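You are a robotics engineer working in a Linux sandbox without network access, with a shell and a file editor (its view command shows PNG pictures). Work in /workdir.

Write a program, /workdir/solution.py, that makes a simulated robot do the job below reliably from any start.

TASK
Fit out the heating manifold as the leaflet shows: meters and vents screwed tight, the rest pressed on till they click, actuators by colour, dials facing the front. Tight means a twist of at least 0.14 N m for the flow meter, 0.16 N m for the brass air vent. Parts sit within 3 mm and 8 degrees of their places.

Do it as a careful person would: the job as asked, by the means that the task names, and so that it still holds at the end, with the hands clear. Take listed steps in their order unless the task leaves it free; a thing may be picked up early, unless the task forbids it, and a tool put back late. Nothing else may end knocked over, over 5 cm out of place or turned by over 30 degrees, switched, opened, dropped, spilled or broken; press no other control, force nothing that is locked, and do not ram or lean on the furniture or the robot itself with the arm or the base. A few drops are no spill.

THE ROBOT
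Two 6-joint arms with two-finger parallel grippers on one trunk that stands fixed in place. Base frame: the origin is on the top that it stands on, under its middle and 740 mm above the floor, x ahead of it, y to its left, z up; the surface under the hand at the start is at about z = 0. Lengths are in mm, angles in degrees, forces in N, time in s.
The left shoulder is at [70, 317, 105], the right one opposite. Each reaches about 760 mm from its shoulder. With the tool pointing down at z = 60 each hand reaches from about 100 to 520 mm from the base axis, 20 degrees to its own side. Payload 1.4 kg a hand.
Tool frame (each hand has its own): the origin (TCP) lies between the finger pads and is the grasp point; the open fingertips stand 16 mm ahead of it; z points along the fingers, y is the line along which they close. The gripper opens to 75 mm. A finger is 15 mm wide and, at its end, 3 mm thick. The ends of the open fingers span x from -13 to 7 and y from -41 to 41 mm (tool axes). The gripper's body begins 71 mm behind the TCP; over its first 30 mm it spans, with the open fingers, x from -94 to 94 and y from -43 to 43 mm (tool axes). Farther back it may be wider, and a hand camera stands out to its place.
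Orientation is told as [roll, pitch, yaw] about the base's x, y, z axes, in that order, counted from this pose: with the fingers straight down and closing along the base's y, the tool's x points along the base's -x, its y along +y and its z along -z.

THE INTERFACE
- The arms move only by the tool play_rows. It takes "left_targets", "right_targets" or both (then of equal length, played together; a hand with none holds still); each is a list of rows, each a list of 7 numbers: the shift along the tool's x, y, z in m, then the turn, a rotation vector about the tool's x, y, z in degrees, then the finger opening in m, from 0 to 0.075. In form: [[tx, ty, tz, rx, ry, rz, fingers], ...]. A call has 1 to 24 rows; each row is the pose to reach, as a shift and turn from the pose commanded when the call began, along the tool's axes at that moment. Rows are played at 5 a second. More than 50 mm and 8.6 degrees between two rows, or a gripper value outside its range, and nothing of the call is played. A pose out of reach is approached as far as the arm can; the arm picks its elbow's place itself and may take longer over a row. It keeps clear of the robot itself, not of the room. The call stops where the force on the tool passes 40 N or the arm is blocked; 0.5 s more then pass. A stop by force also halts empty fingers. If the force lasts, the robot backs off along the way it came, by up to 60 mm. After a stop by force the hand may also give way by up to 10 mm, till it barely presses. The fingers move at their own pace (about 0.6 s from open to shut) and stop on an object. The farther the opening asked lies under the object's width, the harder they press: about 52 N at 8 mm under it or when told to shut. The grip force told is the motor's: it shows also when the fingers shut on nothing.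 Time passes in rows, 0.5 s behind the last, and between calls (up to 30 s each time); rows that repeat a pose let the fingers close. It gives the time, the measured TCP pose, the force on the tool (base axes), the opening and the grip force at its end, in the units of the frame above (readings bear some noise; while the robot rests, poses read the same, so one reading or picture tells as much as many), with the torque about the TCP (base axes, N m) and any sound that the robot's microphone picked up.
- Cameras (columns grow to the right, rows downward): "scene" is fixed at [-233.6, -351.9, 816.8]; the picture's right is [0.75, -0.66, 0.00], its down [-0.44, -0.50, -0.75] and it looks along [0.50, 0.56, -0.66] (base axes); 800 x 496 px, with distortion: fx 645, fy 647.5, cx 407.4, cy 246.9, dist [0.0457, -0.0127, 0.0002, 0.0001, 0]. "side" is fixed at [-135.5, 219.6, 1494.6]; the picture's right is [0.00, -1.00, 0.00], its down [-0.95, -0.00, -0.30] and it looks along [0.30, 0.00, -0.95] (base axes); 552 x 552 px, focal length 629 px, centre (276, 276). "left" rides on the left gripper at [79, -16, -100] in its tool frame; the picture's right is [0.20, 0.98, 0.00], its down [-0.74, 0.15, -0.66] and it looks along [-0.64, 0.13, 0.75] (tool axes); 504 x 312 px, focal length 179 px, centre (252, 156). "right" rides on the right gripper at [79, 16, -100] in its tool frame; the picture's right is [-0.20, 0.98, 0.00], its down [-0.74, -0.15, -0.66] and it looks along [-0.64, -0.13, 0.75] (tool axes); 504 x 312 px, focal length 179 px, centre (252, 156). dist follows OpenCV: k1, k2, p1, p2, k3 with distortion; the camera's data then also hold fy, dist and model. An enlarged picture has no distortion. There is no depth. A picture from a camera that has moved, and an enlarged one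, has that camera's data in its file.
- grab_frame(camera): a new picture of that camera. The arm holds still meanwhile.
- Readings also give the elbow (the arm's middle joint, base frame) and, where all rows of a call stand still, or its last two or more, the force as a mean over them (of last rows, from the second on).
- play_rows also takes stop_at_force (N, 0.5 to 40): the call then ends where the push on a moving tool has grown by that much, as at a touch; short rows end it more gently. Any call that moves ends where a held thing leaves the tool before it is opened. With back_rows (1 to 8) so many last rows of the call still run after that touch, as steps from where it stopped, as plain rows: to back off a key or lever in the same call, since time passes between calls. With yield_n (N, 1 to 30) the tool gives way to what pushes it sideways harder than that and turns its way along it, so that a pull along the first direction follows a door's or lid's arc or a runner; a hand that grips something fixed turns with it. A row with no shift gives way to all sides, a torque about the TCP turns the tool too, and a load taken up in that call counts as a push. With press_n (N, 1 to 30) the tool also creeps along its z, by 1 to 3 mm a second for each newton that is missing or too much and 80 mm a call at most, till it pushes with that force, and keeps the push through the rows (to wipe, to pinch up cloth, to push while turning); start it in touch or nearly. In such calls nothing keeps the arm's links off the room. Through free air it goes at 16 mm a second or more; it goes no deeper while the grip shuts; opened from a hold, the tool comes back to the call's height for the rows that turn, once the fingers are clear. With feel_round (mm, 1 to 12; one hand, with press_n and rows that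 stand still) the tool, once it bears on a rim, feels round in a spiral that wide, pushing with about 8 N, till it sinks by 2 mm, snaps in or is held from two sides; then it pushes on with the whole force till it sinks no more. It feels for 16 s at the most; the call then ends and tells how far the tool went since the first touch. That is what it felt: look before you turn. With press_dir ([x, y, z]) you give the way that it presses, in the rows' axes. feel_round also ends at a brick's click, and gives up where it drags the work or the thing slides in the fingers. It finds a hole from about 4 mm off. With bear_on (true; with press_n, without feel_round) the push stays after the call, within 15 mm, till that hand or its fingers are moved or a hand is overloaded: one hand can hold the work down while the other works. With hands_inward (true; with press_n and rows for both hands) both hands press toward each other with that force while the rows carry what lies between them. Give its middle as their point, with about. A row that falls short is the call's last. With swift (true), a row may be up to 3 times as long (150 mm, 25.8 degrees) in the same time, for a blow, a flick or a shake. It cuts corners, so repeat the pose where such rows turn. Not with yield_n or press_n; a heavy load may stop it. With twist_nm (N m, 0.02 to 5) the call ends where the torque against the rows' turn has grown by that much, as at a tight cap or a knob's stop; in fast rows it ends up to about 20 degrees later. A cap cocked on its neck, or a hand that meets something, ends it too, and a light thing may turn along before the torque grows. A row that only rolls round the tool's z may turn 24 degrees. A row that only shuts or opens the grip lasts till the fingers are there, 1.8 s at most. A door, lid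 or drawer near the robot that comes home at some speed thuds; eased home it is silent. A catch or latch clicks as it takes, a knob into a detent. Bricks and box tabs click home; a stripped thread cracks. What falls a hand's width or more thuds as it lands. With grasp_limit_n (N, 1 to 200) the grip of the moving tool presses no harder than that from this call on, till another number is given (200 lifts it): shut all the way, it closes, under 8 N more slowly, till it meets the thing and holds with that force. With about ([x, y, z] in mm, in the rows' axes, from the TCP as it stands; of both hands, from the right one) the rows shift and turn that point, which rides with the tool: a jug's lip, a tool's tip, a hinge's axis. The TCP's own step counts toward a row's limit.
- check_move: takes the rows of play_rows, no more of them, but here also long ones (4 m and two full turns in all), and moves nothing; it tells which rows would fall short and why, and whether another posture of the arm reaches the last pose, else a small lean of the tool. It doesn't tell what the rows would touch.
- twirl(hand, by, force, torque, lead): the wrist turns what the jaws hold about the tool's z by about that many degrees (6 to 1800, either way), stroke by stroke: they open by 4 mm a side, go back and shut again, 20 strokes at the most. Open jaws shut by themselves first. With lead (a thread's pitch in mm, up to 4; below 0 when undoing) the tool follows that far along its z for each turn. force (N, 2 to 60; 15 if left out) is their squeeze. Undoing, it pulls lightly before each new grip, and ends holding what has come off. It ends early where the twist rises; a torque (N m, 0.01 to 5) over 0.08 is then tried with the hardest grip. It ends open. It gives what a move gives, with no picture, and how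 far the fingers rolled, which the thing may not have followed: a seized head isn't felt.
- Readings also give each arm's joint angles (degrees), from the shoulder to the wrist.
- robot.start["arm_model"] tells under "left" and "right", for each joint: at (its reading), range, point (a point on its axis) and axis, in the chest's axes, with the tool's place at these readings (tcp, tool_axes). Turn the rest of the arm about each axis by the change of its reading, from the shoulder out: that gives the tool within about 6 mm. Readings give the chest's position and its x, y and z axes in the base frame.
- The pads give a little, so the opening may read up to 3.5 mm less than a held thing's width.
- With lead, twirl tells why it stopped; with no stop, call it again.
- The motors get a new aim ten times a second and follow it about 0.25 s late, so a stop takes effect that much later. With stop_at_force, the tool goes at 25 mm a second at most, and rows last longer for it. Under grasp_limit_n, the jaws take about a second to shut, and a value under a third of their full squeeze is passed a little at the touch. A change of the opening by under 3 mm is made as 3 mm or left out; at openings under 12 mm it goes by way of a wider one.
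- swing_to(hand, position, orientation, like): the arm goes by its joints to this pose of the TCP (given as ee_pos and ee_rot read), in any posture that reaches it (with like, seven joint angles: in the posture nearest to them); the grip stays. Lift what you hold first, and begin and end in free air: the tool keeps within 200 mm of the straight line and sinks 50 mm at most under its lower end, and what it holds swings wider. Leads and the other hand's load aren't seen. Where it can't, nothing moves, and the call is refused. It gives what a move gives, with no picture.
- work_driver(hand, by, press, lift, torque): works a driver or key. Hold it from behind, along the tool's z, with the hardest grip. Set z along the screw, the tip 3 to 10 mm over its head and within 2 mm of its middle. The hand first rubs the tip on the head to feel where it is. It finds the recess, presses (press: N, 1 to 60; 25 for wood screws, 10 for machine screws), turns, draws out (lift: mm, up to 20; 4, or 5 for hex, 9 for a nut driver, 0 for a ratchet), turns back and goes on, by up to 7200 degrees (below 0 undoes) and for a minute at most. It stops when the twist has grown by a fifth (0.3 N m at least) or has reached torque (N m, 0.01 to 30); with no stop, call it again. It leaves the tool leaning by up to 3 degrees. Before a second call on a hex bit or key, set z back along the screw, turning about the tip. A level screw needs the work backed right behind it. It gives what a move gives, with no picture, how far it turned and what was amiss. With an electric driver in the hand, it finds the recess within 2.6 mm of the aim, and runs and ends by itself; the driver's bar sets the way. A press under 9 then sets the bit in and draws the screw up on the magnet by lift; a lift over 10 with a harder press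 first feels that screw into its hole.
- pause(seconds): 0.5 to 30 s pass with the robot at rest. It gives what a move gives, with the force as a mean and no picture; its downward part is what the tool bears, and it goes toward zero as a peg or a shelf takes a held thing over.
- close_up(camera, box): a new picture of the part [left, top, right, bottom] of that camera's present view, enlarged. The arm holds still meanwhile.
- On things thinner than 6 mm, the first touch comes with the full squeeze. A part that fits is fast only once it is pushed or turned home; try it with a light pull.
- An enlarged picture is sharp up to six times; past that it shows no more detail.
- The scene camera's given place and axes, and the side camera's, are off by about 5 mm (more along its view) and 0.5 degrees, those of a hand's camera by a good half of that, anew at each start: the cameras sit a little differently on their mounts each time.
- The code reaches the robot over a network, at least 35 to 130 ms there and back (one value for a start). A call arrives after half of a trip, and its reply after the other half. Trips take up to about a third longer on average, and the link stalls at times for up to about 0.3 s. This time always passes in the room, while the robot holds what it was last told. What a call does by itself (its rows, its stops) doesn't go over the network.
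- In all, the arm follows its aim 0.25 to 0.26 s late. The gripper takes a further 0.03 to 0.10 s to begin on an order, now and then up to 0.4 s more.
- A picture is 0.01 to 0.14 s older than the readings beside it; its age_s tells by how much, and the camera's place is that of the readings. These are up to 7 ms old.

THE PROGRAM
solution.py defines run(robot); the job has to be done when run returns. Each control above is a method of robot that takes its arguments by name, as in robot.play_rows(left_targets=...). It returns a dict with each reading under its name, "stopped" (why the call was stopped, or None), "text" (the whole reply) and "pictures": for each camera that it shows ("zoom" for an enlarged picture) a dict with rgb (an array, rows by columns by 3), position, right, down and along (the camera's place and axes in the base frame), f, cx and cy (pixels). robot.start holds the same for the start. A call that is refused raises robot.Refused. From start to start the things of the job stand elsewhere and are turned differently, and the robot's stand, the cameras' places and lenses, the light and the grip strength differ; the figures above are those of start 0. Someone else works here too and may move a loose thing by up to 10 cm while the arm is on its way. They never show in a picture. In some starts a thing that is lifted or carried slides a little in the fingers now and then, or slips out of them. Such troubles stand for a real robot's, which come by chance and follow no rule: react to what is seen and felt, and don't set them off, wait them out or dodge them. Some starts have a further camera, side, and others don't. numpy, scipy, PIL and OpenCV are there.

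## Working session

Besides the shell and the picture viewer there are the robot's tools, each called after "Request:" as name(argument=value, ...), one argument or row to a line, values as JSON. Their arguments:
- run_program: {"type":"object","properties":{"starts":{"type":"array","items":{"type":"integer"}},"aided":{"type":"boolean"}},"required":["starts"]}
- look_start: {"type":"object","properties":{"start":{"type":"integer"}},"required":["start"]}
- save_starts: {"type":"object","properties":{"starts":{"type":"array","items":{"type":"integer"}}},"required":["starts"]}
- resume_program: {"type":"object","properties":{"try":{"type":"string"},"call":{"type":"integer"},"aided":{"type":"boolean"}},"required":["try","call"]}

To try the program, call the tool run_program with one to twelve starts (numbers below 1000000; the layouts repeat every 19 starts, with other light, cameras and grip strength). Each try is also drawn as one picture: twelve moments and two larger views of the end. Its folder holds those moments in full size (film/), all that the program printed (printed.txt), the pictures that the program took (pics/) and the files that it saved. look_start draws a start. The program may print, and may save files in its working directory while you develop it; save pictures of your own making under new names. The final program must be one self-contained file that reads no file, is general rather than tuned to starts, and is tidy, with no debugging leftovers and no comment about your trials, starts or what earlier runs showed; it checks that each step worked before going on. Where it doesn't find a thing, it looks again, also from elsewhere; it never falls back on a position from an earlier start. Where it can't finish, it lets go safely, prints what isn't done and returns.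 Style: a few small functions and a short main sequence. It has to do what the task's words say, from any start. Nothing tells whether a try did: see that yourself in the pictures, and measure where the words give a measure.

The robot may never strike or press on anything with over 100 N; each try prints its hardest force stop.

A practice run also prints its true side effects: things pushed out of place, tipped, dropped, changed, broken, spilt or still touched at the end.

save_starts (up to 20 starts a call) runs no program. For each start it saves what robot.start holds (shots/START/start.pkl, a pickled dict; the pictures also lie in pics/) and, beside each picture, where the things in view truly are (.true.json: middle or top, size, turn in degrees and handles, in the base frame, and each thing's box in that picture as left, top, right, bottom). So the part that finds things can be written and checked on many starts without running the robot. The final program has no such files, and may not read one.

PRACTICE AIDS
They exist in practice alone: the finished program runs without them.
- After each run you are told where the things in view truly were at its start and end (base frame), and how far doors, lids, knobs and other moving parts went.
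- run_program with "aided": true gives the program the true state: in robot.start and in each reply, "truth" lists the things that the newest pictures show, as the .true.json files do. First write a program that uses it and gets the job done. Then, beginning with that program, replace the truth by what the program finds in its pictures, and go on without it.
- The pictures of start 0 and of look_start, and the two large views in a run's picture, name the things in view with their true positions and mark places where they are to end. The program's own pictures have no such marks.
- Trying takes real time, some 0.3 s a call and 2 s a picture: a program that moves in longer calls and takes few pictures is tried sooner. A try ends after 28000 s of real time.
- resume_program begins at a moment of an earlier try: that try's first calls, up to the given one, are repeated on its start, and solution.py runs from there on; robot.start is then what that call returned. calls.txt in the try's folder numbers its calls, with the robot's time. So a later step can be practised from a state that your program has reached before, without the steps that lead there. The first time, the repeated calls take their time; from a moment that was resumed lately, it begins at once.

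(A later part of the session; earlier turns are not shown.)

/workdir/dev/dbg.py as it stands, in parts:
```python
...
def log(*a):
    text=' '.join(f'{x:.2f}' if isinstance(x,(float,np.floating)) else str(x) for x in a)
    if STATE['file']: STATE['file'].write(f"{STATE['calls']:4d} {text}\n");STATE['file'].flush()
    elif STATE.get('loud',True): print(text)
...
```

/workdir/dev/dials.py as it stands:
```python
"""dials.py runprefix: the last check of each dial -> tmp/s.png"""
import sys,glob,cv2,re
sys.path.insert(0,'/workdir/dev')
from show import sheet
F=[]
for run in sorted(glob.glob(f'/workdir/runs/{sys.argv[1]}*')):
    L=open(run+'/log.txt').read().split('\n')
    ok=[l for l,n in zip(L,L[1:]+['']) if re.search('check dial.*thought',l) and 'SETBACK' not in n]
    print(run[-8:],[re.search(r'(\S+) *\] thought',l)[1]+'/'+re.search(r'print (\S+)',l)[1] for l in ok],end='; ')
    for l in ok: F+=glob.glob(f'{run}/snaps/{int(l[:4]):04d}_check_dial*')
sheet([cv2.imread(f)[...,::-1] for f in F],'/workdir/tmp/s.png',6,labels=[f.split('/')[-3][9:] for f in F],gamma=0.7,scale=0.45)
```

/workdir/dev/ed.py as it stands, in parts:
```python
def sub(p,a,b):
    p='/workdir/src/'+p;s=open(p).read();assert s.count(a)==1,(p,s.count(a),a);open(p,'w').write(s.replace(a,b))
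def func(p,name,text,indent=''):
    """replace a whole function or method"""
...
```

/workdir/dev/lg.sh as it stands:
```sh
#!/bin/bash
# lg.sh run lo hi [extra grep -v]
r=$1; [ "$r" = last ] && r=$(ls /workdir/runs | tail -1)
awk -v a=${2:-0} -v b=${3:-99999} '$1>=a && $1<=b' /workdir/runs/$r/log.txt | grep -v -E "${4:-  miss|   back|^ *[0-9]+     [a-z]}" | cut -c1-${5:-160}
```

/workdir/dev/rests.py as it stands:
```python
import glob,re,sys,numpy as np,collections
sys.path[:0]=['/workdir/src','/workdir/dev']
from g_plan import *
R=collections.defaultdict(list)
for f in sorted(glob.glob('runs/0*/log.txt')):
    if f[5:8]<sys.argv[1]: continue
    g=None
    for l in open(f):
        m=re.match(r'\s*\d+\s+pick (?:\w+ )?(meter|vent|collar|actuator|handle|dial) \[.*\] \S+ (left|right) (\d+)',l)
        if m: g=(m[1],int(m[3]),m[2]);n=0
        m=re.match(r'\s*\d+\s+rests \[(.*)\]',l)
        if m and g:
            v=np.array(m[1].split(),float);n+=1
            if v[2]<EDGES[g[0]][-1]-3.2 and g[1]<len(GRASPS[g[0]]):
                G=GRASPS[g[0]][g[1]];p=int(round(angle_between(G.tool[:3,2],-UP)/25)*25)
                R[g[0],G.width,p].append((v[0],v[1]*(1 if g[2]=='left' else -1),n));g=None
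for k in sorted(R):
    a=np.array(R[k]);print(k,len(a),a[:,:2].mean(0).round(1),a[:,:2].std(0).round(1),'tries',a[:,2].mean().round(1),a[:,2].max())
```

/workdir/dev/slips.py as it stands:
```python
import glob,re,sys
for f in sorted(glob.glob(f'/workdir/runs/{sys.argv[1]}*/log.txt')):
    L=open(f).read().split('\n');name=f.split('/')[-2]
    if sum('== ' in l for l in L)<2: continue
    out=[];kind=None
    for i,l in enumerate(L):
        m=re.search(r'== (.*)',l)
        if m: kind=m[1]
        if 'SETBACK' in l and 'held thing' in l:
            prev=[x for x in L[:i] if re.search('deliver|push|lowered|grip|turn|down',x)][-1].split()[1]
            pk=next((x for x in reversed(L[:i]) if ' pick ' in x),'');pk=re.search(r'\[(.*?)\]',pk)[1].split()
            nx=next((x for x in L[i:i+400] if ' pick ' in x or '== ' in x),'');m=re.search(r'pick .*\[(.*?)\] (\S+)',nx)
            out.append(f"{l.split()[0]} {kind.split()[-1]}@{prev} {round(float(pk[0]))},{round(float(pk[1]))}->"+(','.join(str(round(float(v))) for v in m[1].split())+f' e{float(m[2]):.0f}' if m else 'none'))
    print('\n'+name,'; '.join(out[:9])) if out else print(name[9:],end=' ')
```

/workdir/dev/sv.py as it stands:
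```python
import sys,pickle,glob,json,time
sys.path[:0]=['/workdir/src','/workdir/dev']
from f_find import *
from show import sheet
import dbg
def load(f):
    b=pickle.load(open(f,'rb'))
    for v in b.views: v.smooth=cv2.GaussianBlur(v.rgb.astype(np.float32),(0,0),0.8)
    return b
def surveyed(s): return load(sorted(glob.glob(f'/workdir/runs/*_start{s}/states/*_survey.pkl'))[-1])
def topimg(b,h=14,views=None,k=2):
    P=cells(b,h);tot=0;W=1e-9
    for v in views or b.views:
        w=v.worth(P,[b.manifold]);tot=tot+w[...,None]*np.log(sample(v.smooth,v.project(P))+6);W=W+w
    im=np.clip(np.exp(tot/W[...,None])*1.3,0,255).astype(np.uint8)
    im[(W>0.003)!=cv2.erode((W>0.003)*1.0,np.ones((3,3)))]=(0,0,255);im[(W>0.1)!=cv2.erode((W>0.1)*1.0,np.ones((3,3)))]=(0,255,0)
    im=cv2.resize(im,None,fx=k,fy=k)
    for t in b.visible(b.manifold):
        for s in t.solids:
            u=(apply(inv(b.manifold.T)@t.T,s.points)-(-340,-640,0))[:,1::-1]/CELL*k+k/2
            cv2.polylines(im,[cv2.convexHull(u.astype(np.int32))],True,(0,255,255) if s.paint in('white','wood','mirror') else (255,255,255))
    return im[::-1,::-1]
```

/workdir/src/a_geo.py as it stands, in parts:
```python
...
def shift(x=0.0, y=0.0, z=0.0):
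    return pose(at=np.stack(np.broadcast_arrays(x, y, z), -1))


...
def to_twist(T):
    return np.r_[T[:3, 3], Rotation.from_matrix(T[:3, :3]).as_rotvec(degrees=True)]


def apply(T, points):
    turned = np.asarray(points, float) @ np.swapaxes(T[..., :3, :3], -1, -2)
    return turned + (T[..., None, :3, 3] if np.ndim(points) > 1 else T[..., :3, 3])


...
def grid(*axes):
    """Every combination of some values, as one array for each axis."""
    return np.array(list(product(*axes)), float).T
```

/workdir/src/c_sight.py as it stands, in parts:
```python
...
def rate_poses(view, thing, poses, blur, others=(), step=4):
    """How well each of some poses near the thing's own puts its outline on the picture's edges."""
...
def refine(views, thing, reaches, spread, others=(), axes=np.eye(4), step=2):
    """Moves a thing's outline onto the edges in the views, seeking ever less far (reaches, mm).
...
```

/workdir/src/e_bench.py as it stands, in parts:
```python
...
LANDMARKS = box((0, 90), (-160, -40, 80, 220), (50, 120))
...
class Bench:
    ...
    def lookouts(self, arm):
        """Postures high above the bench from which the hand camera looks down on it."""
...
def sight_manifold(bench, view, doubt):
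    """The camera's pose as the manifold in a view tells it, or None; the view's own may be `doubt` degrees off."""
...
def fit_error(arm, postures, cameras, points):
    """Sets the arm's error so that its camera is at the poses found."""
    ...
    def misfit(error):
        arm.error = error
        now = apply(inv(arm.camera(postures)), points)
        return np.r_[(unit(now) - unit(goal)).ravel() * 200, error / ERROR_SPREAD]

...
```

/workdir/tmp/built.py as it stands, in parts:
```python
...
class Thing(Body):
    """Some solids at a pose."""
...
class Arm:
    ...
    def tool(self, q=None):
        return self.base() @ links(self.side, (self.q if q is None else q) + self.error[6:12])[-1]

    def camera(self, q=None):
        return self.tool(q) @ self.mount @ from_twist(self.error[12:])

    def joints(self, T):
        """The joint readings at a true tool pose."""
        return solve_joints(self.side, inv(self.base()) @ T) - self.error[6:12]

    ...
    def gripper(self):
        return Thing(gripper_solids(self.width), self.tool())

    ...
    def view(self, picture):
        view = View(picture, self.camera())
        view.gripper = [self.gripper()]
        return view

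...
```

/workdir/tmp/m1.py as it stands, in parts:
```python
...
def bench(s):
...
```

```bash
cd /workdir; cat > tmp/cal.py <<'E'
import glob,re,numpy as np
S=[]
for f in sorted(glob.glob('runs/*/log.txt')):
    L=open(f).read().split('\n')
    m=[l for l in L if ' manifold ' in l and 'SETBACK' not in l]
    if not m: continue
    s=[float(l.split()[2]) for l in L if re.match(r' *\d+   sight',l)]
    fits=[np.array(re.findall(r'[\d.]+',l.split('fit')[1]),float) for l in L if re.match(r' *\d+   fit \[',l)]
    fin=[x.max() for x in fits if len(x)==10]
    S+=s
    r=f.split('/')[1]
    if int(r[:3])>=50: print(r,int(r.split('start')[1])%19,m[0].split('manifold')[1],'n',len(s),'low',[x for x in s if x<0.78],fin)
print(np.histogram(S,np.arange(0,1.01,0.05))[0])
E
python tmp/cal.py | cut -c1-170; grep -n "def keep" -A12 dev/dbg.py
```

```text
052_start51 13  0.65 0.92 [288.8 232.9] n 20 low [0.73] [np.float64(0.5), np.float64(0.4)]
052_start52 14  0.62 0.85 [ 292.6 -161.7] n 20 low [0.68] [np.float64(0.6), np.float64(0.6)]
052_start58 1  0.73 0.95 [291.1 331.3] n 20 low [] [np.float64(0.5), np.float64(0.5)]
052_start60 3  0.38 0.57 [ 283.7 -169.2] n 20 low [] [np.float64(1.1), np.float64(0.5)]
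052_start61 4  0.41 0.58 [276.9 -24. ] n 20 low [] [np.float64(0.5), np.float64(0.7)]
052_start65 8  0.29 0.49 [271.9 234.3] n 20 low [] [np.float64(0.5), np.float64(0.6)]
057_start53 15  0.66 0.81 [ 271.9 -156. ] n 20 low [] [np.float64(0.5), np.float64(0.8)]
057_start54 16  0.46 0.67 [ 283.1 -270.7] n 20 low [] [np.float64(0.6), np.float64(0.4)]
057_start55 17  0.72 0.97 [291.5 229.1] n 20 low [] [np.float64(0.7), np.float64(0.4)]
057_start56 18  0.41 0.64 [284.9  29.6] n 20 low [] [np.float64(0.6), np.float64(0.9)]
057_start77 1  0.62 0.89 [277.1 327.7] n 20 low [0.75] [np.float64(0.5), np.float64(0.7)]
057_start79 3  0.31 0.51 [ 297.  -160.2] n 20 low [] [np.float64(0.6), np.float64(0.5)]
058_start101 6  0.62 0.87 [ 287.2 -238. ] n 20 low [] [np.float64(0.5), np.float64(0.7)]
058_start105 10  0.28 0.42 [265.1 248.4] n 21 low [0.42] [np.float64(0.6), np.float64(1.1)]
058_start110 15  0.67 0.91 [ 291.4 -151.5] n 20 low [] [np.float64(0.7), np.float64(0.7)]
058_start111 16  0.45 0.61 [ 290.8 -262.1] n 20 low [] [np.float64(0.7), np.float64(0.8)]
058_start113 18  0.37 0.61 [263.6  16.6] n 20 low [] [np.float64(0.9), np.float64(0.6)]
058_start96 1  0.70 0.96 [283.1 320.8] n 20 low [] [np.float64(2.8), np.float64(1.1)]
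062_start11 11  0.65 0.92 [ 264.9 -156.6] n 20 low [] [np.float64(0.6), np.float64(0.8)]
062_start13 13  0.64 0.90 [279.1 230.3] n 20 low [] [np.float64(0.7), np.float64(0.4)]
062_start17 17  0.66 0.95 [281.9 239.4] n 20 low [] [np.float64(0.5), np.float64(0.7)]
062_start2 2  0.72 0.96 [294.4 240.2] n 20 low [] [np.float64(0.5), np.float64(0.9)]
062_start5 5  0.20 0.35 [278.6 234.6] n 20 low [] [np.float64(0.4), np.float64(0.6)]
062_start8 8  0.71 0.94 [285.4 230.2] n 20 low [] [np.float64(0.7), np.float64(0.6)]
063_start11 11  0.65 0.92 [ 264.9 -156.6] n 20 low [] [np.float64(0.6), np.float64(0.9)]
063_start13 13  0.64 0.90 [279.1 230.3] n 20 low [] [np.float64(0.6), np.float64(0.5)]
063_start17 17  0.66 0.95 [281.9 239.4] n 20 low [] [np.float64(0.5), np.float64(0.7)]
063_start2 2  0.72 0.96 [294.4 240.2] n 20 low [] [np.float64(0.6), np.float64(0.8)]
063_start5 5  0.20 0.35 [278.6 234.7] n 20 low [] [np.float64(0.6), np.float64(0.5)]
063_start8 8  0.71 0.94 [285.4 230.2] n 20 low [] [np.float64(0.6), np.float64(0.8)]
064_start200 10  0.63 0.91 [276.8 234.9] n 20 low [] [np.float64(0.5), np.float64(0.8)]
064_start201 11  0.63 0.87 [ 290.4 -163.8] n 20 low [] [np.float64(0.4), np.float64(0.8)]
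064_start202 12  0.74 0.92 [ 283.9 -274. ] n 20 low [] [np.float64(0.7), np.float64(0.6)]
064_start203 13  0.70 0.92 [281.9 234.2] n 20 low [] [np.float64(0.6), np.float64(0.4)]
064_start204 14  0.69 0.91 [ 283.  -159.5] n 20 low [] [np.float64(0.5), np.float64(0.4)]
064_start205 15  0.63 0.93 [ 287.  -172.5] n 20 low [] [np.float64(0.5), np.float64(0.5)]
065_start0 0  0.65 0.87 [281.9 246.6] n 20 low [] [np.float64(0.8), np.float64(0.5)]
065_start1 1  0.75 0.91 [274.8 344.2] n 20 low [] [np.float64(0.4), np.float64(0.6)]
065_start3 3  0.27 0.42 [ 292. -169.] n 20 low [] [np.float64(0.5), np.float64(0.5)]
065_start4 4  0.45 0.68 [304.2 -32.9] n 20 low [] [np.float64(0.4), np.float64(0.4)]
065_start6 6  0.67 0.91 [ 287.6 -261.8] n 20 low [] [np.float64(0.7), np.float64(1.1)]
065_start7 7  0.40 0.61 [ 280.3 -265.1] n 20 low [] [np.float64(0.7), np.float64(0.7)]
070_start206 16  0.37 0.52 [ 286.9 -271.9] n 20 low [] [np.float64(0.6), np.float64(0.7)]
070_start207 17  0.70 0.93 [278.  251.1] n 20 low [] [np.float64(0.6), np.float64(0.6)]
070_start208 18  0.39 0.60 [293.2  55.8] n 20 low [] [np.float64(0.5), np.float64(0.7)]
070_start209 0  0.69 0.90 [284.7 224. ] n 20 low [] [np.float64(1.4), np.float64(0.6)]
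070_start210 1  0.68 0.88 [294.2 344.5] n 20 low [0.76, 0.76] [np.float64(0.5), np.float64(1.0)]
070_start211 2  0.66 0.94 [288.1 230.2] n 20 low [0.75] [np.float64(0.8), np.float64(0.6)]
070_start212 3  0.31 0.51 [ 278.  -166.7] n 20 low [] [np.float64(0.6), np.float64(0.5)]
070_start213 4  0.37 0.53 [291.7  -9. ] n 20 low [] [np.float64(0.8), np.float64(0.9)]
074_start214 5  0.63 0.91 [282.1 229.8] n 20 low [0.76] [np.float64(0.6), np.float64(0.5)]
074_start215 6  0.72 0.89 [ 283.9 -259.3] n 20 low [] [np.float64(0.6), np.float64(0.9)]
074_start216 7  0.72 0.94 [ 289.5 -274.5] n 20 low [] [np.float64(0.7), np.float64(0.8)]
074_start217 8  0.47 0.65 [284.8 228.5] n 20 low [] [np.float64(0.3), np.float64(0.8)]
074_start218 9  0.61 0.91 [ 285.2 -254.6] n 20 low [] [np.float64(0.6), np.float64(0.9)]
074_start219 10  0.20 0.39 [282.3 230.8] n 20 low [] [np.float64(0.5), np.float64(1.0)]
074_start220 11  0.47 0.69 [ 291.9 -173. ] n 20 low [] [np.float64(0.4), np.float64(0.6)]
074_start221 12  0.70 0.94 [ 290.8 -255.7] n 20 low [] [np.float64(0.6), np.float64(0.8)]
074_start222 13  0.63 0.95 [287.2 214.4] n 20 low [] [np.float64(0.5), np.float64(0.6)]
074_start223 14  0.61 0.83 [ 285.  -161.8] n 20 low [0.77] [np.float64(0.9), np.float64(0.6)]
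075_start224 15  0.72 0.94 [ 283.4 -145.3] n 20 low [] [np.float64(0.5), np.float64(0.8)]
075_start225 16  0.50 0.74 [ 299.4 -231.7] n 24 low [0.47, 0.52, 0.64, 0.56, 0.14, 0.35, 0.56, 0.49, 0.4, 0.44] [np.float64(7.2), np.float64(0.4)]
075_start226 17  0.27 0.45 [287.2 219.2] n 20 low [] [np.float64(0.6), np.float64(0.7)]
075_start227 18  0.40 0.65 [277.2  19.3] n 20 low [] [np.float64(0.8), np.float64(0.6)]
075_start229 1  0.64 0.87 [280.6 322.9] n 20 low [0.73] [np.float64(0.7), np.float64(0.7)]
075_start242 14  0.62 0.80 [ 295.1 -199.3] n 20 low [0.49, 0.51, 0.65, 0.54, 0.59, 0.45, 0.53, 0.64] [np.float64(9.7), np.float64(0.5)]
[   0    0    1    0    0    0    1    0    3    4    4    3    2    3
    7   42  308  578 1205  144]
21:def keep(name,bench,views=False):
22-    if not STATE['file']: return
23-    import copy
24-    b=copy.copy(bench);b.time=STATE['t'];b.robot=None;b.arms=[copy.copy(a) for a in bench.arms]
25-    for a in b.arms: a.robot=None;a.reply={k:v for k,v in a.reply.items() if k!='pictures'}
26-    b.views=[copy.copy(v) for v in bench.views] if views else []
27-    for v in b.views: v.smooth=None;v.toned={}
28-    os.makedirs('states',exist_ok=True);pickle.dump(b,open(f"states/{STATE['calls']:04d}_{name.replace(' ','_')}.pkl",'wb'))
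29-class Spy:
30-    def __init__(s,r,calls=0):
31-        s.r=r;s.start=r.start;s.Refused=r.Refused;STATE['file']=open('log.txt','w');STATE['calls']=calls
32-    def __getattr__(s,n):
33-        f=getattr(s.r,n)
```

```bash
cd /workdir; cat dev/ed.py; cat > tmp/e.py <<'E'
import sys;sys.path[:0]=['/workdir/dev']
from ed import *
func('e_bench.py','sight_manifold','''def sight_manifold(bench, view, doubt):
    """The camera's pose as the manifold in a view tells it, or None; the view's own may be `doubt` degrees off, and shifted."""
    seen, best = Thing(bench.manifold.solids), (0.7, None)
    angles = np.arange(-doubt, doubt + 0.1, 1)
    a, b, c = grid(angles, angles, angles[::3])
    for offset in sorted(product((0, -25, 25), (0, -25, 25, -50, 50)), key=norm):
        seen.T = shift(*offset) @ bench.manifold.T
        poses = view.T @ rx(a) @ ry(b) @ rz(c) @ inv(view.T) @ seen.T
        seen.T = poses[rate_poses(view, seen, poses, 3, view.gripper, 6).argmax()]
        T, support = refine([view], seen, [12, 10, 8, 6, 4, 3, 2], [30] * 3 + [6] * 3, view.gripper, step=4)
        log("  sight", round(support, 2), offset, to_twist(inv(view.T) @ bench.manifold.T @ inv(T) @ view.T))  # DBG
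        if support > best[0]:
            best = support, bench.manifold.T @ inv(T) @ view.T
        if support > 0.8:
            break
    return best[1]
''')
E
python tmp/e.py; cat > tmp/sg.py <<'E'
import sys,time,glob
sys.path[:0]=['/workdir/src','/workdir/dev']
from sv import *
import e_bench
LOG=[]
e_bench.log=lambda *a:LOG.append(a)
rng=np.random.default_rng(int(sys.argv[1]))
for s in map(int,sys.argv[2:]):
    b=surveyed(s);out=[]
    for ai,arm in enumerate(b.arms):
        n=10 if s!=225 else 14
        for v in b.views[ai*n:ai*n+3]:
            q=arm.joints(v.gripper[0].T);true=v.T.copy();e=arm.error.copy();arm.error=e*0
            if s not in(225,242):
                a=rng.uniform(0,360);arm.error[:2]=e[:2]+rng.uniform(25,50)*np.array([np.cos(a),np.sin(a)])
            v.T=arm.camera(q);v.gripper[0].T=arm.tool(q);arm.error=e
            LOG.clear();t=time.time();C=sight_manifold(b,v,12);sup=[l[1] for l in LOG]
            out.append(f"{len(sup)}:{max(sup):.2f}/{max([x for x in sup if x<max(sup)-0.04],default=0):.2f} "+('None' if C is None else f"{norm((C-true)[:3,3]):.0f}mm")+f" {time.time()-t:.0f}s")
    print(s,' | '.join(out),flush=True)
E
python tmp/sg.py 0 225 242 224 226 227 229 214 216 218 > tmp/o1 & python tmp/sg.py 1 219 220 222 223 206 207 208 209 210 > tmp/o2; wait; cat tmp/o1 tmp/o2
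```

```text
def sub(p,a,b):
    p='/workdir/src/'+p;s=open(p).read();assert s.count(a)==1,(p,s.count(a),a);open(p,'w').write(s.replace(a,b))
def func(p,name,text,indent=''):
    """replace a whole function or method"""
    import re
    p='/workdir/src/'+p;L=open(p).read().split('\n')
    i=next(k for k,l in enumerate(L) if l.startswith(indent+'def '+name+'('))
    j=next((k for k in range(i+1,len(L)) if L[k].strip() and len(L[k])-len(L[k].lstrip())<=len(indent)),len(L))
    while not L[j-1].strip(): j-=1
    new=text.strip('\n').split('\n') if text else []
    if not text:
        while j<len(L) and not L[j].strip(): j+=1
    open(p,'w').write('\n'.join(L[:i]+new+L[j:]))
225 1:0.93/0.00 11mm 0s | 1:0.92/0.00 46mm 0s | 1:0.85/0.00 17mm 0s | 1:0.92/0.00 2mm 0s | 1:0.91/0.00 5mm 0s | 1:0.88/0.00 2mm 0s
242 1:0.94/0.00 57mm 0s | 1:0.94/0.00 53mm 0s | 2:0.88/0.63 50mm 1s | 1:0.92/0.00 1mm 0s | 1:0.82/0.00 6mm 0s | 3:0.90/0.44 1mm 1s
224 1:0.91/0.00 5mm 0s | 1:0.83/0.00 4mm 0s | 1:0.90/0.00 2mm 0s | 1:0.93/0.00 1mm 0s | 1:0.90/0.00 4mm 0s | 1:0.93/0.00 1mm 0s
226 1:0.94/0.00 2mm 0s | 1:0.84/0.00 3mm 0s | 1:0.84/0.00 8mm 0s | 1:0.91/0.00 3mm 0s | 1:0.81/0.00 2mm 0s | 1:0.81/0.00 7mm 0s
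227 1:0.94/0.00 1mm 0s | 3:0.92/0.60 2mm 1s | 1:0.95/0.00 3mm 0s | 1:0.95/0.00 4mm 0s | 1:0.97/0.00 2mm 0s | 1:0.87/0.00 6mm 0s
229 1:0.93/0.00 1mm 0s | 1:0.97/0.00 1mm 0s | 1:0.97/0.00 1mm 0s | 1:0.89/0.00 1mm 0s | 15:0.80/0.74 12mm 5s | 1:0.90/0.00 5mm 0s
214 1:0.94/0.00 1mm 0s | 1:0.91/0.00 1mm 0s | 1:0.92/0.00 1mm 0s | 1:0.93/0.00 4mm 0s | 2:0.90/0.50 6mm 1s | 1:0.82/0.00 1mm 0s
216 1:0.91/0.00 5mm 0s | 15:0.75/0.48 2mm 5s | 1:0.87/0.00 2mm 0s | 4:0.94/0.38 1mm 2s | 1:0.92/0.00 1mm 0s | 3:0.93/0.64 2mm 1s
218 3:0.96/0.59 4mm 1s | 2:0.83/0.51 3mm 1s | 1:0.91/0.00 4mm 0s | 1:0.96/0.00 1mm 0s | 1:0.91/0.00 2mm 0s | 1:0.94/0.00 2mm 0s
219 1:0.94/0.00 1mm 0s | 1:0.87/0.00 2mm 0s | 1:0.95/0.00 1mm 0s | 1:0.88/0.00 3mm 0s | 1:0.92/0.00 4mm 0s | 1:0.93/0.00 3mm 0s
220 2:0.93/0.31 1mm 1s | 1:0.93/0.00 4mm 0s | 1:0.93/0.00 2mm 0s | 1:0.91/0.00 1mm 0s | 1:0.96/0.00 3mm 0s | 1:0.88/0.00 6mm 0s
222 1:0.97/0.00 4mm 0s | 1:0.87/0.00 3mm 0s | 3:0.92/0.43 2mm 1s | 1:0.89/0.00 2mm 0s | 15:0.69/0.57 None 4s | 3:0.80/0.39 7mm 1s
223 1:0.88/0.00 3mm 0s | 1:0.85/0.00 4mm 0s | 2:0.90/0.46 3mm 1s | 1:0.88/0.00 3mm 0s | 1:0.92/0.00 1mm 0s | 1:0.84/0.00 2mm 0s
206 1:0.96/0.00 1mm 0s | 3:0.85/0.45 3mm 1s | 1:0.91/0.00 3mm 0s | 1:0.98/0.00 1mm 0s | 2:0.95/0.67 1mm 1s | 1:0.88/0.00 1mm 0s
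207 1:0.95/0.00 2mm 0s | 1:0.89/0.00 5mm 0s | 1:0.97/0.00 4mm 0s | 1:0.96/0.00 2mm 0s | 1:0.90/0.00 7mm 0s | 1:0.85/0.00 3mm 0s
208 1:0.91/0.00 1mm 0s | 1:0.90/0.00 3mm 0s | 1:0.84/0.00 4mm 0s | 1:0.87/0.00 3mm 0s | 1:0.86/0.00 2mm 0s | 1:0.92/0.00 4mm 0s
209 1:0.94/0.00 2mm 0s | 1:0.87/0.00 5mm 0s | 1:0.98/0.00 10mm 0s | 1:0.89/0.00 3mm 0s | 1:0.83/0.00 3mm 0s | 1:0.86/0.00 3mm 0s
210 1:0.91/0.00 3mm 0s | 1:0.95/0.00 1mm 0s | 1:0.97/0.00 1mm 0s | 1:0.91/0.00 2mm 0s | 15:0.77/0.56 13mm 5s | 1:0.87/0.00 4mm 0s
```

```bash
cd /workdir; sed -i 's/b=surveyed(s);out=\[\]/b=surveyed(s);out=[];b.manifold=Thing(b.manifold.solids[:-4],b.manifold.T)/' tmp/sg.py; python tmp/sg.py 0 225 242 224 226 227 229 214 216 218 > tmp/o1 & python tmp/sg.py 1 219 220 222 223 206 207 208 209 210 > tmp/o2; wait; cat tmp/o1 tmp/o2
```

```text
225 2:0.92/0.46 11mm 1s | 1:0.94/0.00 46mm 0s | 1:0.80/0.00 16mm 0s | 1:0.90/0.00 1mm 0s | 1:0.87/0.00 4mm 0s | 2:0.92/0.51 2mm 1s
242 3:0.93/0.50 57mm 1s | 3:0.92/0.53 53mm 1s | 3:0.90/0.67 51mm 1s | 1:0.88/0.00 2mm 0s | 1:0.83/0.00 4mm 0s | 3:0.88/0.48 1mm 1s
224 1:0.90/0.00 5mm 0s | 1:0.87/0.00 3mm 0s | 1:0.92/0.00 2mm 0s | 1:0.89/0.00 2mm 0s | 1:0.88/0.00 4mm 0s | 2:0.92/0.39 1mm 1s
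226 1:0.94/0.00 1mm 0s | 2:0.85/0.43 1mm 1s | 1:0.87/0.00 3mm 0s | 1:0.89/0.00 2mm 0s | 1:0.81/0.00 1mm 0s | 1:0.82/0.00 7mm 0s
227 1:0.93/0.00 1mm 0s | 9:0.93/0.66 2mm 3s | 1:0.94/0.00 3mm 0s | 1:0.94/0.00 4mm 0s | 1:0.96/0.00 1mm 0s | 1:0.91/0.00 5mm 0s
229 1:0.90/0.00 1mm 0s | 1:0.97/0.00 1mm 0s | 1:0.97/0.00 1mm 0s | 1:0.89/0.00 1mm 0s | 15:0.79/0.71 13mm 4s | 1:0.94/0.00 4mm 0s
214 5:0.93/0.39 1mm 2s | 1:0.92/0.00 1mm 0s | 1:0.96/0.00 1mm 0s | 1:0.93/0.00 4mm 0s | 2:0.91/0.58 6mm 1s | 1:0.83/0.00 1mm 0s
216 1:0.91/0.00 4mm 0s | 3:0.86/0.52 4mm 1s | 1:0.85/0.00 2mm 0s | 7:0.92/0.51 1mm 2s | 1:0.91/0.00 1mm 0s | 1:0.94/0.00 1mm 0s
218 3:0.95/0.63 3mm 1s | 2:0.92/0.61 4mm 1s | 1:0.89/0.00 5mm 0s | 1:0.96/0.00 2mm 0s | 1:0.90/0.00 2mm 0s | 3:0.93/0.54 3mm 1s
219 3:0.93/0.50 1mm 1s | 1:0.86/0.00 1mm 0s | 1:0.96/0.00 5mm 0s | 1:0.90/0.00 2mm 0s | 1:0.89/0.00 4mm 0s | 1:0.91/0.00 3mm 0s
220 2:0.94/0.43 1mm 1s | 1:0.94/0.00 3mm 0s | 1:0.91/0.00 2mm 0s | 1:0.87/0.00 1mm 0s | 1:0.95/0.00 2mm 0s | 1:0.86/0.00 2mm 0s
222 1:0.96/0.00 3mm 0s | 1:0.86/0.00 2mm 0s | 3:0.96/0.47 1mm 1s | 1:0.88/0.00 3mm 0s | 15:0.78/0.73 3mm 4s | 1:0.81/0.00 4mm 0s
223 1:0.92/0.00 2mm 0s | 1:0.87/0.00 5mm 0s | 2:0.96/0.46 3mm 1s | 1:0.90/0.00 2mm 0s | 3:0.94/0.44 2mm 1s | 1:0.87/0.00 2mm 0s
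206 1:0.97/0.00 1mm 0s | 3:0.93/0.46 3mm 1s | 1:0.91/0.00 2mm 0s | 1:0.97/0.00 1mm 0s | 1:0.94/0.00 0mm 0s | 3:0.86/0.40 1mm 1s
207 1:0.94/0.00 2mm 0s | 1:0.90/0.00 5mm 0s | 1:0.96/0.00 4mm 0s | 1:0.95/0.00 2mm 0s | 1:0.89/0.00 9mm 0s | 1:0.85/0.00 3mm 0s
208 1:0.89/0.00 1mm 0s | 1:0.89/0.00 3mm 0s | 1:0.81/0.00 2mm 0s | 1:0.86/0.00 2mm 0s | 1:0.87/0.00 1mm 0s | 1:0.86/0.00 2mm 0s
209 1:0.93/0.00 2mm 0s | 3:0.86/0.50 4mm 1s | 1:0.97/0.00 8mm 0s | 1:0.90/0.00 2mm 0s | 1:0.83/0.00 2mm 0s | 1:0.85/0.00 4mm 0s
210 1:0.88/0.00 3mm 0s | 2:0.94/0.62 2mm 1s | 2:0.92/0.39 1mm 1s | 1:0.91/0.00 2mm 0s | 15:0.78/0.57 10mm 4s | 1:0.90/0.00 4mm 0s
```

```bash
cd /workdir; sed -n '/^def fit_error/,$p' src/e_bench.py | head -45
```

```text
def fit_error(arm, postures, cameras, points):
    """Sets the arm's error so that its camera is at the poses found."""
    goal = apply(inv(cameras), points)

    def misfit(error):
        arm.error = error
        now = apply(inv(arm.camera(postures)), points)
        return np.r_[(unit(now) - unit(goal)).ravel() * 200, error / ERROR_SPREAD]

    arm.error = least_squares(misfit, arm.error, loss="soft_l1", x_scale=ERROR_SPREAD).x
    log("  fit", np.sqrt((misfit(arm.error)[:-18].reshape(len(postures), -1) ** 2).mean(1)).round(2))  # DBG


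def calibrate(bench, arm, count=10):
    """Looks at the manifold from postures that differ widely, to learn how the arm differs from its readings."""
    points, pool = apply(bench.manifold.T, LANDMARKS), bench.lookouts(arm)
    worth = np.minimum(250 / in_sight(arm, pool, points), 1).mean(1)
    pool, worth = pool[worth > 0.5 * worth.max()], worth[worth > 0.5 * worth.max()]
    looks, postures, cameras, novelty = [], [], [], np.full(len(pool), 300.0)
    while len(postures) < count and len(looks) < 2 * count:
        q = pool[(novelty * worth).argmax()]
        novelty = np.minimum(novelty, unlike(pool, q))
        with suppress(Setback):
            bench.travel(arm, q)
        looks.append((arm.look(), arm.q))
        camera = sight_manifold(bench, looks[-1][0], 12 if len(postures) < 3 else 6)
        if camera is not None:
            postures.append(arm.q)
            cameras.append(camera)
            fit_error(arm, np.array(postures), np.array(cameras), points)
    bench.park(arm)
    for view, q in looks:
        view.T, view.gripper[0].T = arm.camera(q), arm.tool(q)
        bench.views.append(view)
    return len(postures) >= count // 2
```

```bash
cd /workdir; cat > tmp/e.py <<'E'
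import sys;sys.path[:0]=['/workdir/dev']
from ed import *
sub('e_bench.py','''    """Sets the arm's error so that its camera is at the poses found."""''','''    """Sets the arm's error so that its camera is at the poses found, and tells whether they agree."""''')
sub('e_bench.py','''.mean(1)).round(2))  # DBG
''','''.mean(1)).round(2))  # DBG
    return np.median(abs(misfit(arm.error))) < 1
''')
sub('e_bench.py','''    points, pool = apply(bench.manifold.T, LANDMARKS), bench.lookouts(arm)
''','''    arm.error, agreed = np.zeros(18), False
    points, pool = apply(bench.manifold.T, LANDMARKS), bench.lookouts(arm)
''')
sub('e_bench.py','''            fit_error(arm, np.array(postures)''','''            agreed = fit_error(arm, np.array(postures)''')
sub('e_bench.py','''    return len(postures) >= count // 2''','''    return agreed and len(postures) >= count // 2''')
E
python tmp/e.py; python dev/slips.py 2>/dev/null | tail -3; python dev/rests.py 75 | tail -12 | cut -c1-200; for s in 226 227 229; do grep SETBACK runs/075_start$s/log.txt | cut -c1-230; done; python dev/dials.py 075
```

```text
 801 !! SETBACK stopped in row 23 (left hand): the held thing left the tool; the commanded pose is now the measured one
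1057 !! SETBACK the green actuator is not where it was
1558 !! SETBACK stopped in row 7 (right hand): the held thing left the tool; the commanded pose is now the measured one
1282 !! SETBACK the red handle has turned in the fingers
 826 !! SETBACK the green actuator is not where it was
start224 ['-0.3/12.69', '3.2/11.33']; start225 []; start226 ['0.5/6.00', '1.7/5.25']; start227 ['-2.3/10.94', '-0.8/12.06']; start229 ['1.3/11.17', '2.3/7.61']; start242 []; 
```

```bash
cd /workdir; cat dev/rests.py | head -30; python dev/rests.py 075 | tail; grep -h -E "engag|nudge|rest " runs/075_start224/log.txt | head -5; bash dev/lg.sh 075_start227 1240 1340 | head -40
```

```text
import glob,re,sys,numpy as np,collections
sys.path[:0]=['/workdir/src','/workdir/dev']
from g_plan import *
R=collections.defaultdict(list)
for f in sorted(glob.glob('runs/0*/log.txt')):
    if f[5:8]<sys.argv[1]: continue
    g=None
    for l in open(f):
        m=re.match(r'\s*\d+\s+pick (?:\w+ )?(meter|vent|collar|actuator|handle|dial) \[.*\] \S+ (left|right) (\d+)',l)
        if m: g=(m[1],int(m[3]),m[2]);n=0
        m=re.match(r'\s*\d+\s+rests \[(.*)\]',l)
        if m and g:
            v=np.array(m[1].split(),float);n+=1
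            if v[2]<EDGES[g[0]][-1]-3.2 and g[1]<len(GRASPS[g[0]]):
                G=GRASPS[g[0]][g[1]];p=int(round(angle_between(G.tool[:3,2],-UP)/25)*25)
                R[g[0],G.width,p].append((v[0],v[1]*(1 if g[2]=='left' else -1),n));g=None
for k in sorted(R):
    a=np.array(R[k]);print(k,len(a),a[:,:2].mean(0).round(1),a[:,:2].std(0).round(1),'tries',a[:,2].mean().round(1),a[:,2].max())
('actuator', 42, 25) 11 [-0.1  0.2] [0.6 0.6] tries 1.0 1.0
('actuator', 42, 50) 6 [ 0.1 -0.1] [0.8 0.8] tries 1.0 1.0
('collar', 33, 0) 21 [-0.3  0.1] [0.6 0.9] tries 1.0 1.0
('collar', 33, 25) 1 [-0.3  0.6] [0. 0.] tries 1.0 1.0
('dial', 40, 50) 2 [ 0. -2.] [0.3 0.1] tries 1.0 1.0
('dial', 40, 75) 6 [1.6 0. ] [0.5 0.9] tries 1.0 1.0
('handle', 60, 50) 4 [2.1 0.2] [0.1 0.6] tries 1.0 1.0
('handle', 60, 75) 4 [2.8 0.7] [0.5 0.2] tries 1.0 1.0
1244   lowered [2.7 0.2 9.6] tilt 1.84 [-0.2, 0.6, 1.3]
1245    push 0 [2.6 0.3 9.6] [0.0, -0.9, 0.3]
1246    push 4 [ 2.1 -0.2  8.1] [-0.1, 1.4, 3.3]
1247    push 7 [1.7 0.4 0.3] [4.7, -0.9, 4.7]
1248    push 7 [ 1.6 -0.4 -2.1] [0.1, 0.0, 8.3]
1249   rests [2.7 0.9 2.4]
1256   seat 0.94 [-0.7  1.5  2.8]
1261    at [-0.6  1.2 -1.3 -0.1 -0.1 -0.2]
1262   grip 17.30 for 18 50.40
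1263    push 10 [-0.6  2.3  1.2] [-1.0, 2.2, 14.4]
1264   ! play_rows heard: snap
1264    push 17 [-0.6  3.  -0.8] [0.4, 3.0, 20.6]
1267 == red handle
1267  pick red handle [140.9 409.5   7.8] 7.45 left 20
1271   inspect red handle 0.45 0.75 [-2.2 -1.2 -1.6] [ 0.   0.  -1.4]
1271   colours red* 545
1276    at [-1.  -0.3  0.  -0.2 -0.2  0.4]
1277   grip 17.80 for 16 50.30
1280   held 0.21 [ 1.6  0.7 -7.6 -0.2 14.7  0.1] of 0.20 0.19 0.21 16.00
1282   held anyhow 0.81 [ 3.9 -0.  -1.1 -7.4  3.4 12.7]
1282 !! SETBACK the red handle has turned in the fingers
1284   held 0.67 [ 0.3 -0.1 -0.7  0.1  0.6 -0.1] of 0.67 0.67 0.67 0.00
1284  deliver 6.73 [352.6 358.1   9. ]
1284    carry -1.90 24.52 [46. 46. 46. 40. 41. 39. 39. 40. 48.]
1287   held 0.72 [ 0.2  0.1 -0.1  0.3 -0.2  0.3] of 0.72 0.72 0.72 0.00
1292   down [-0.2  1.9 -0.4 -0.1  0.2  0.1]
1294  pick red handle [343.1 363.8   9. ] 8.60 left 8
1298   inspect red handle 0.31 0.65 [-0.1 -0.5 -1. ] [-0.  -0.  -0.7]
1298   colours red* 482
1305    at [ 1.3  1.7  0.3 -0.3  0.5 -0.1]
1306   grip 58.60 for 60 50.20
1309   held 0.79 [-1.1  0.8 -0.8  0.1  0.   0.3] of 0.76 0.79 0.79 0.00
1309  deliver 9.79 [275.8 216.   90.7]
1309    carry -2.96 19.39 [ 39.  42.  48.  60.  76. 101. 136. 141. 137.]
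1315   seat 0.83 [-2.1  1.4  0. ]
1317   held 0.81 [ 0.2 -0.  -0.3 -0.  -0.   0.1] of 0.81 0.81 0.81 0.00
1320   lowered [1.5 0.2 2.1] tilt 0.34 [-0.3, -0.4, 0.8]
1321    push 0 [ 1.6 -0.5  1.3] [0.7, 0.9, 2.7]
1322    push 4 [ 0.9 -0.9 -0.6] [0.6, 0.3, 6.3]
1323    push 7 [ 0.8 -1.4 -1.9] [-0.8, 0.3, 7.8]
```

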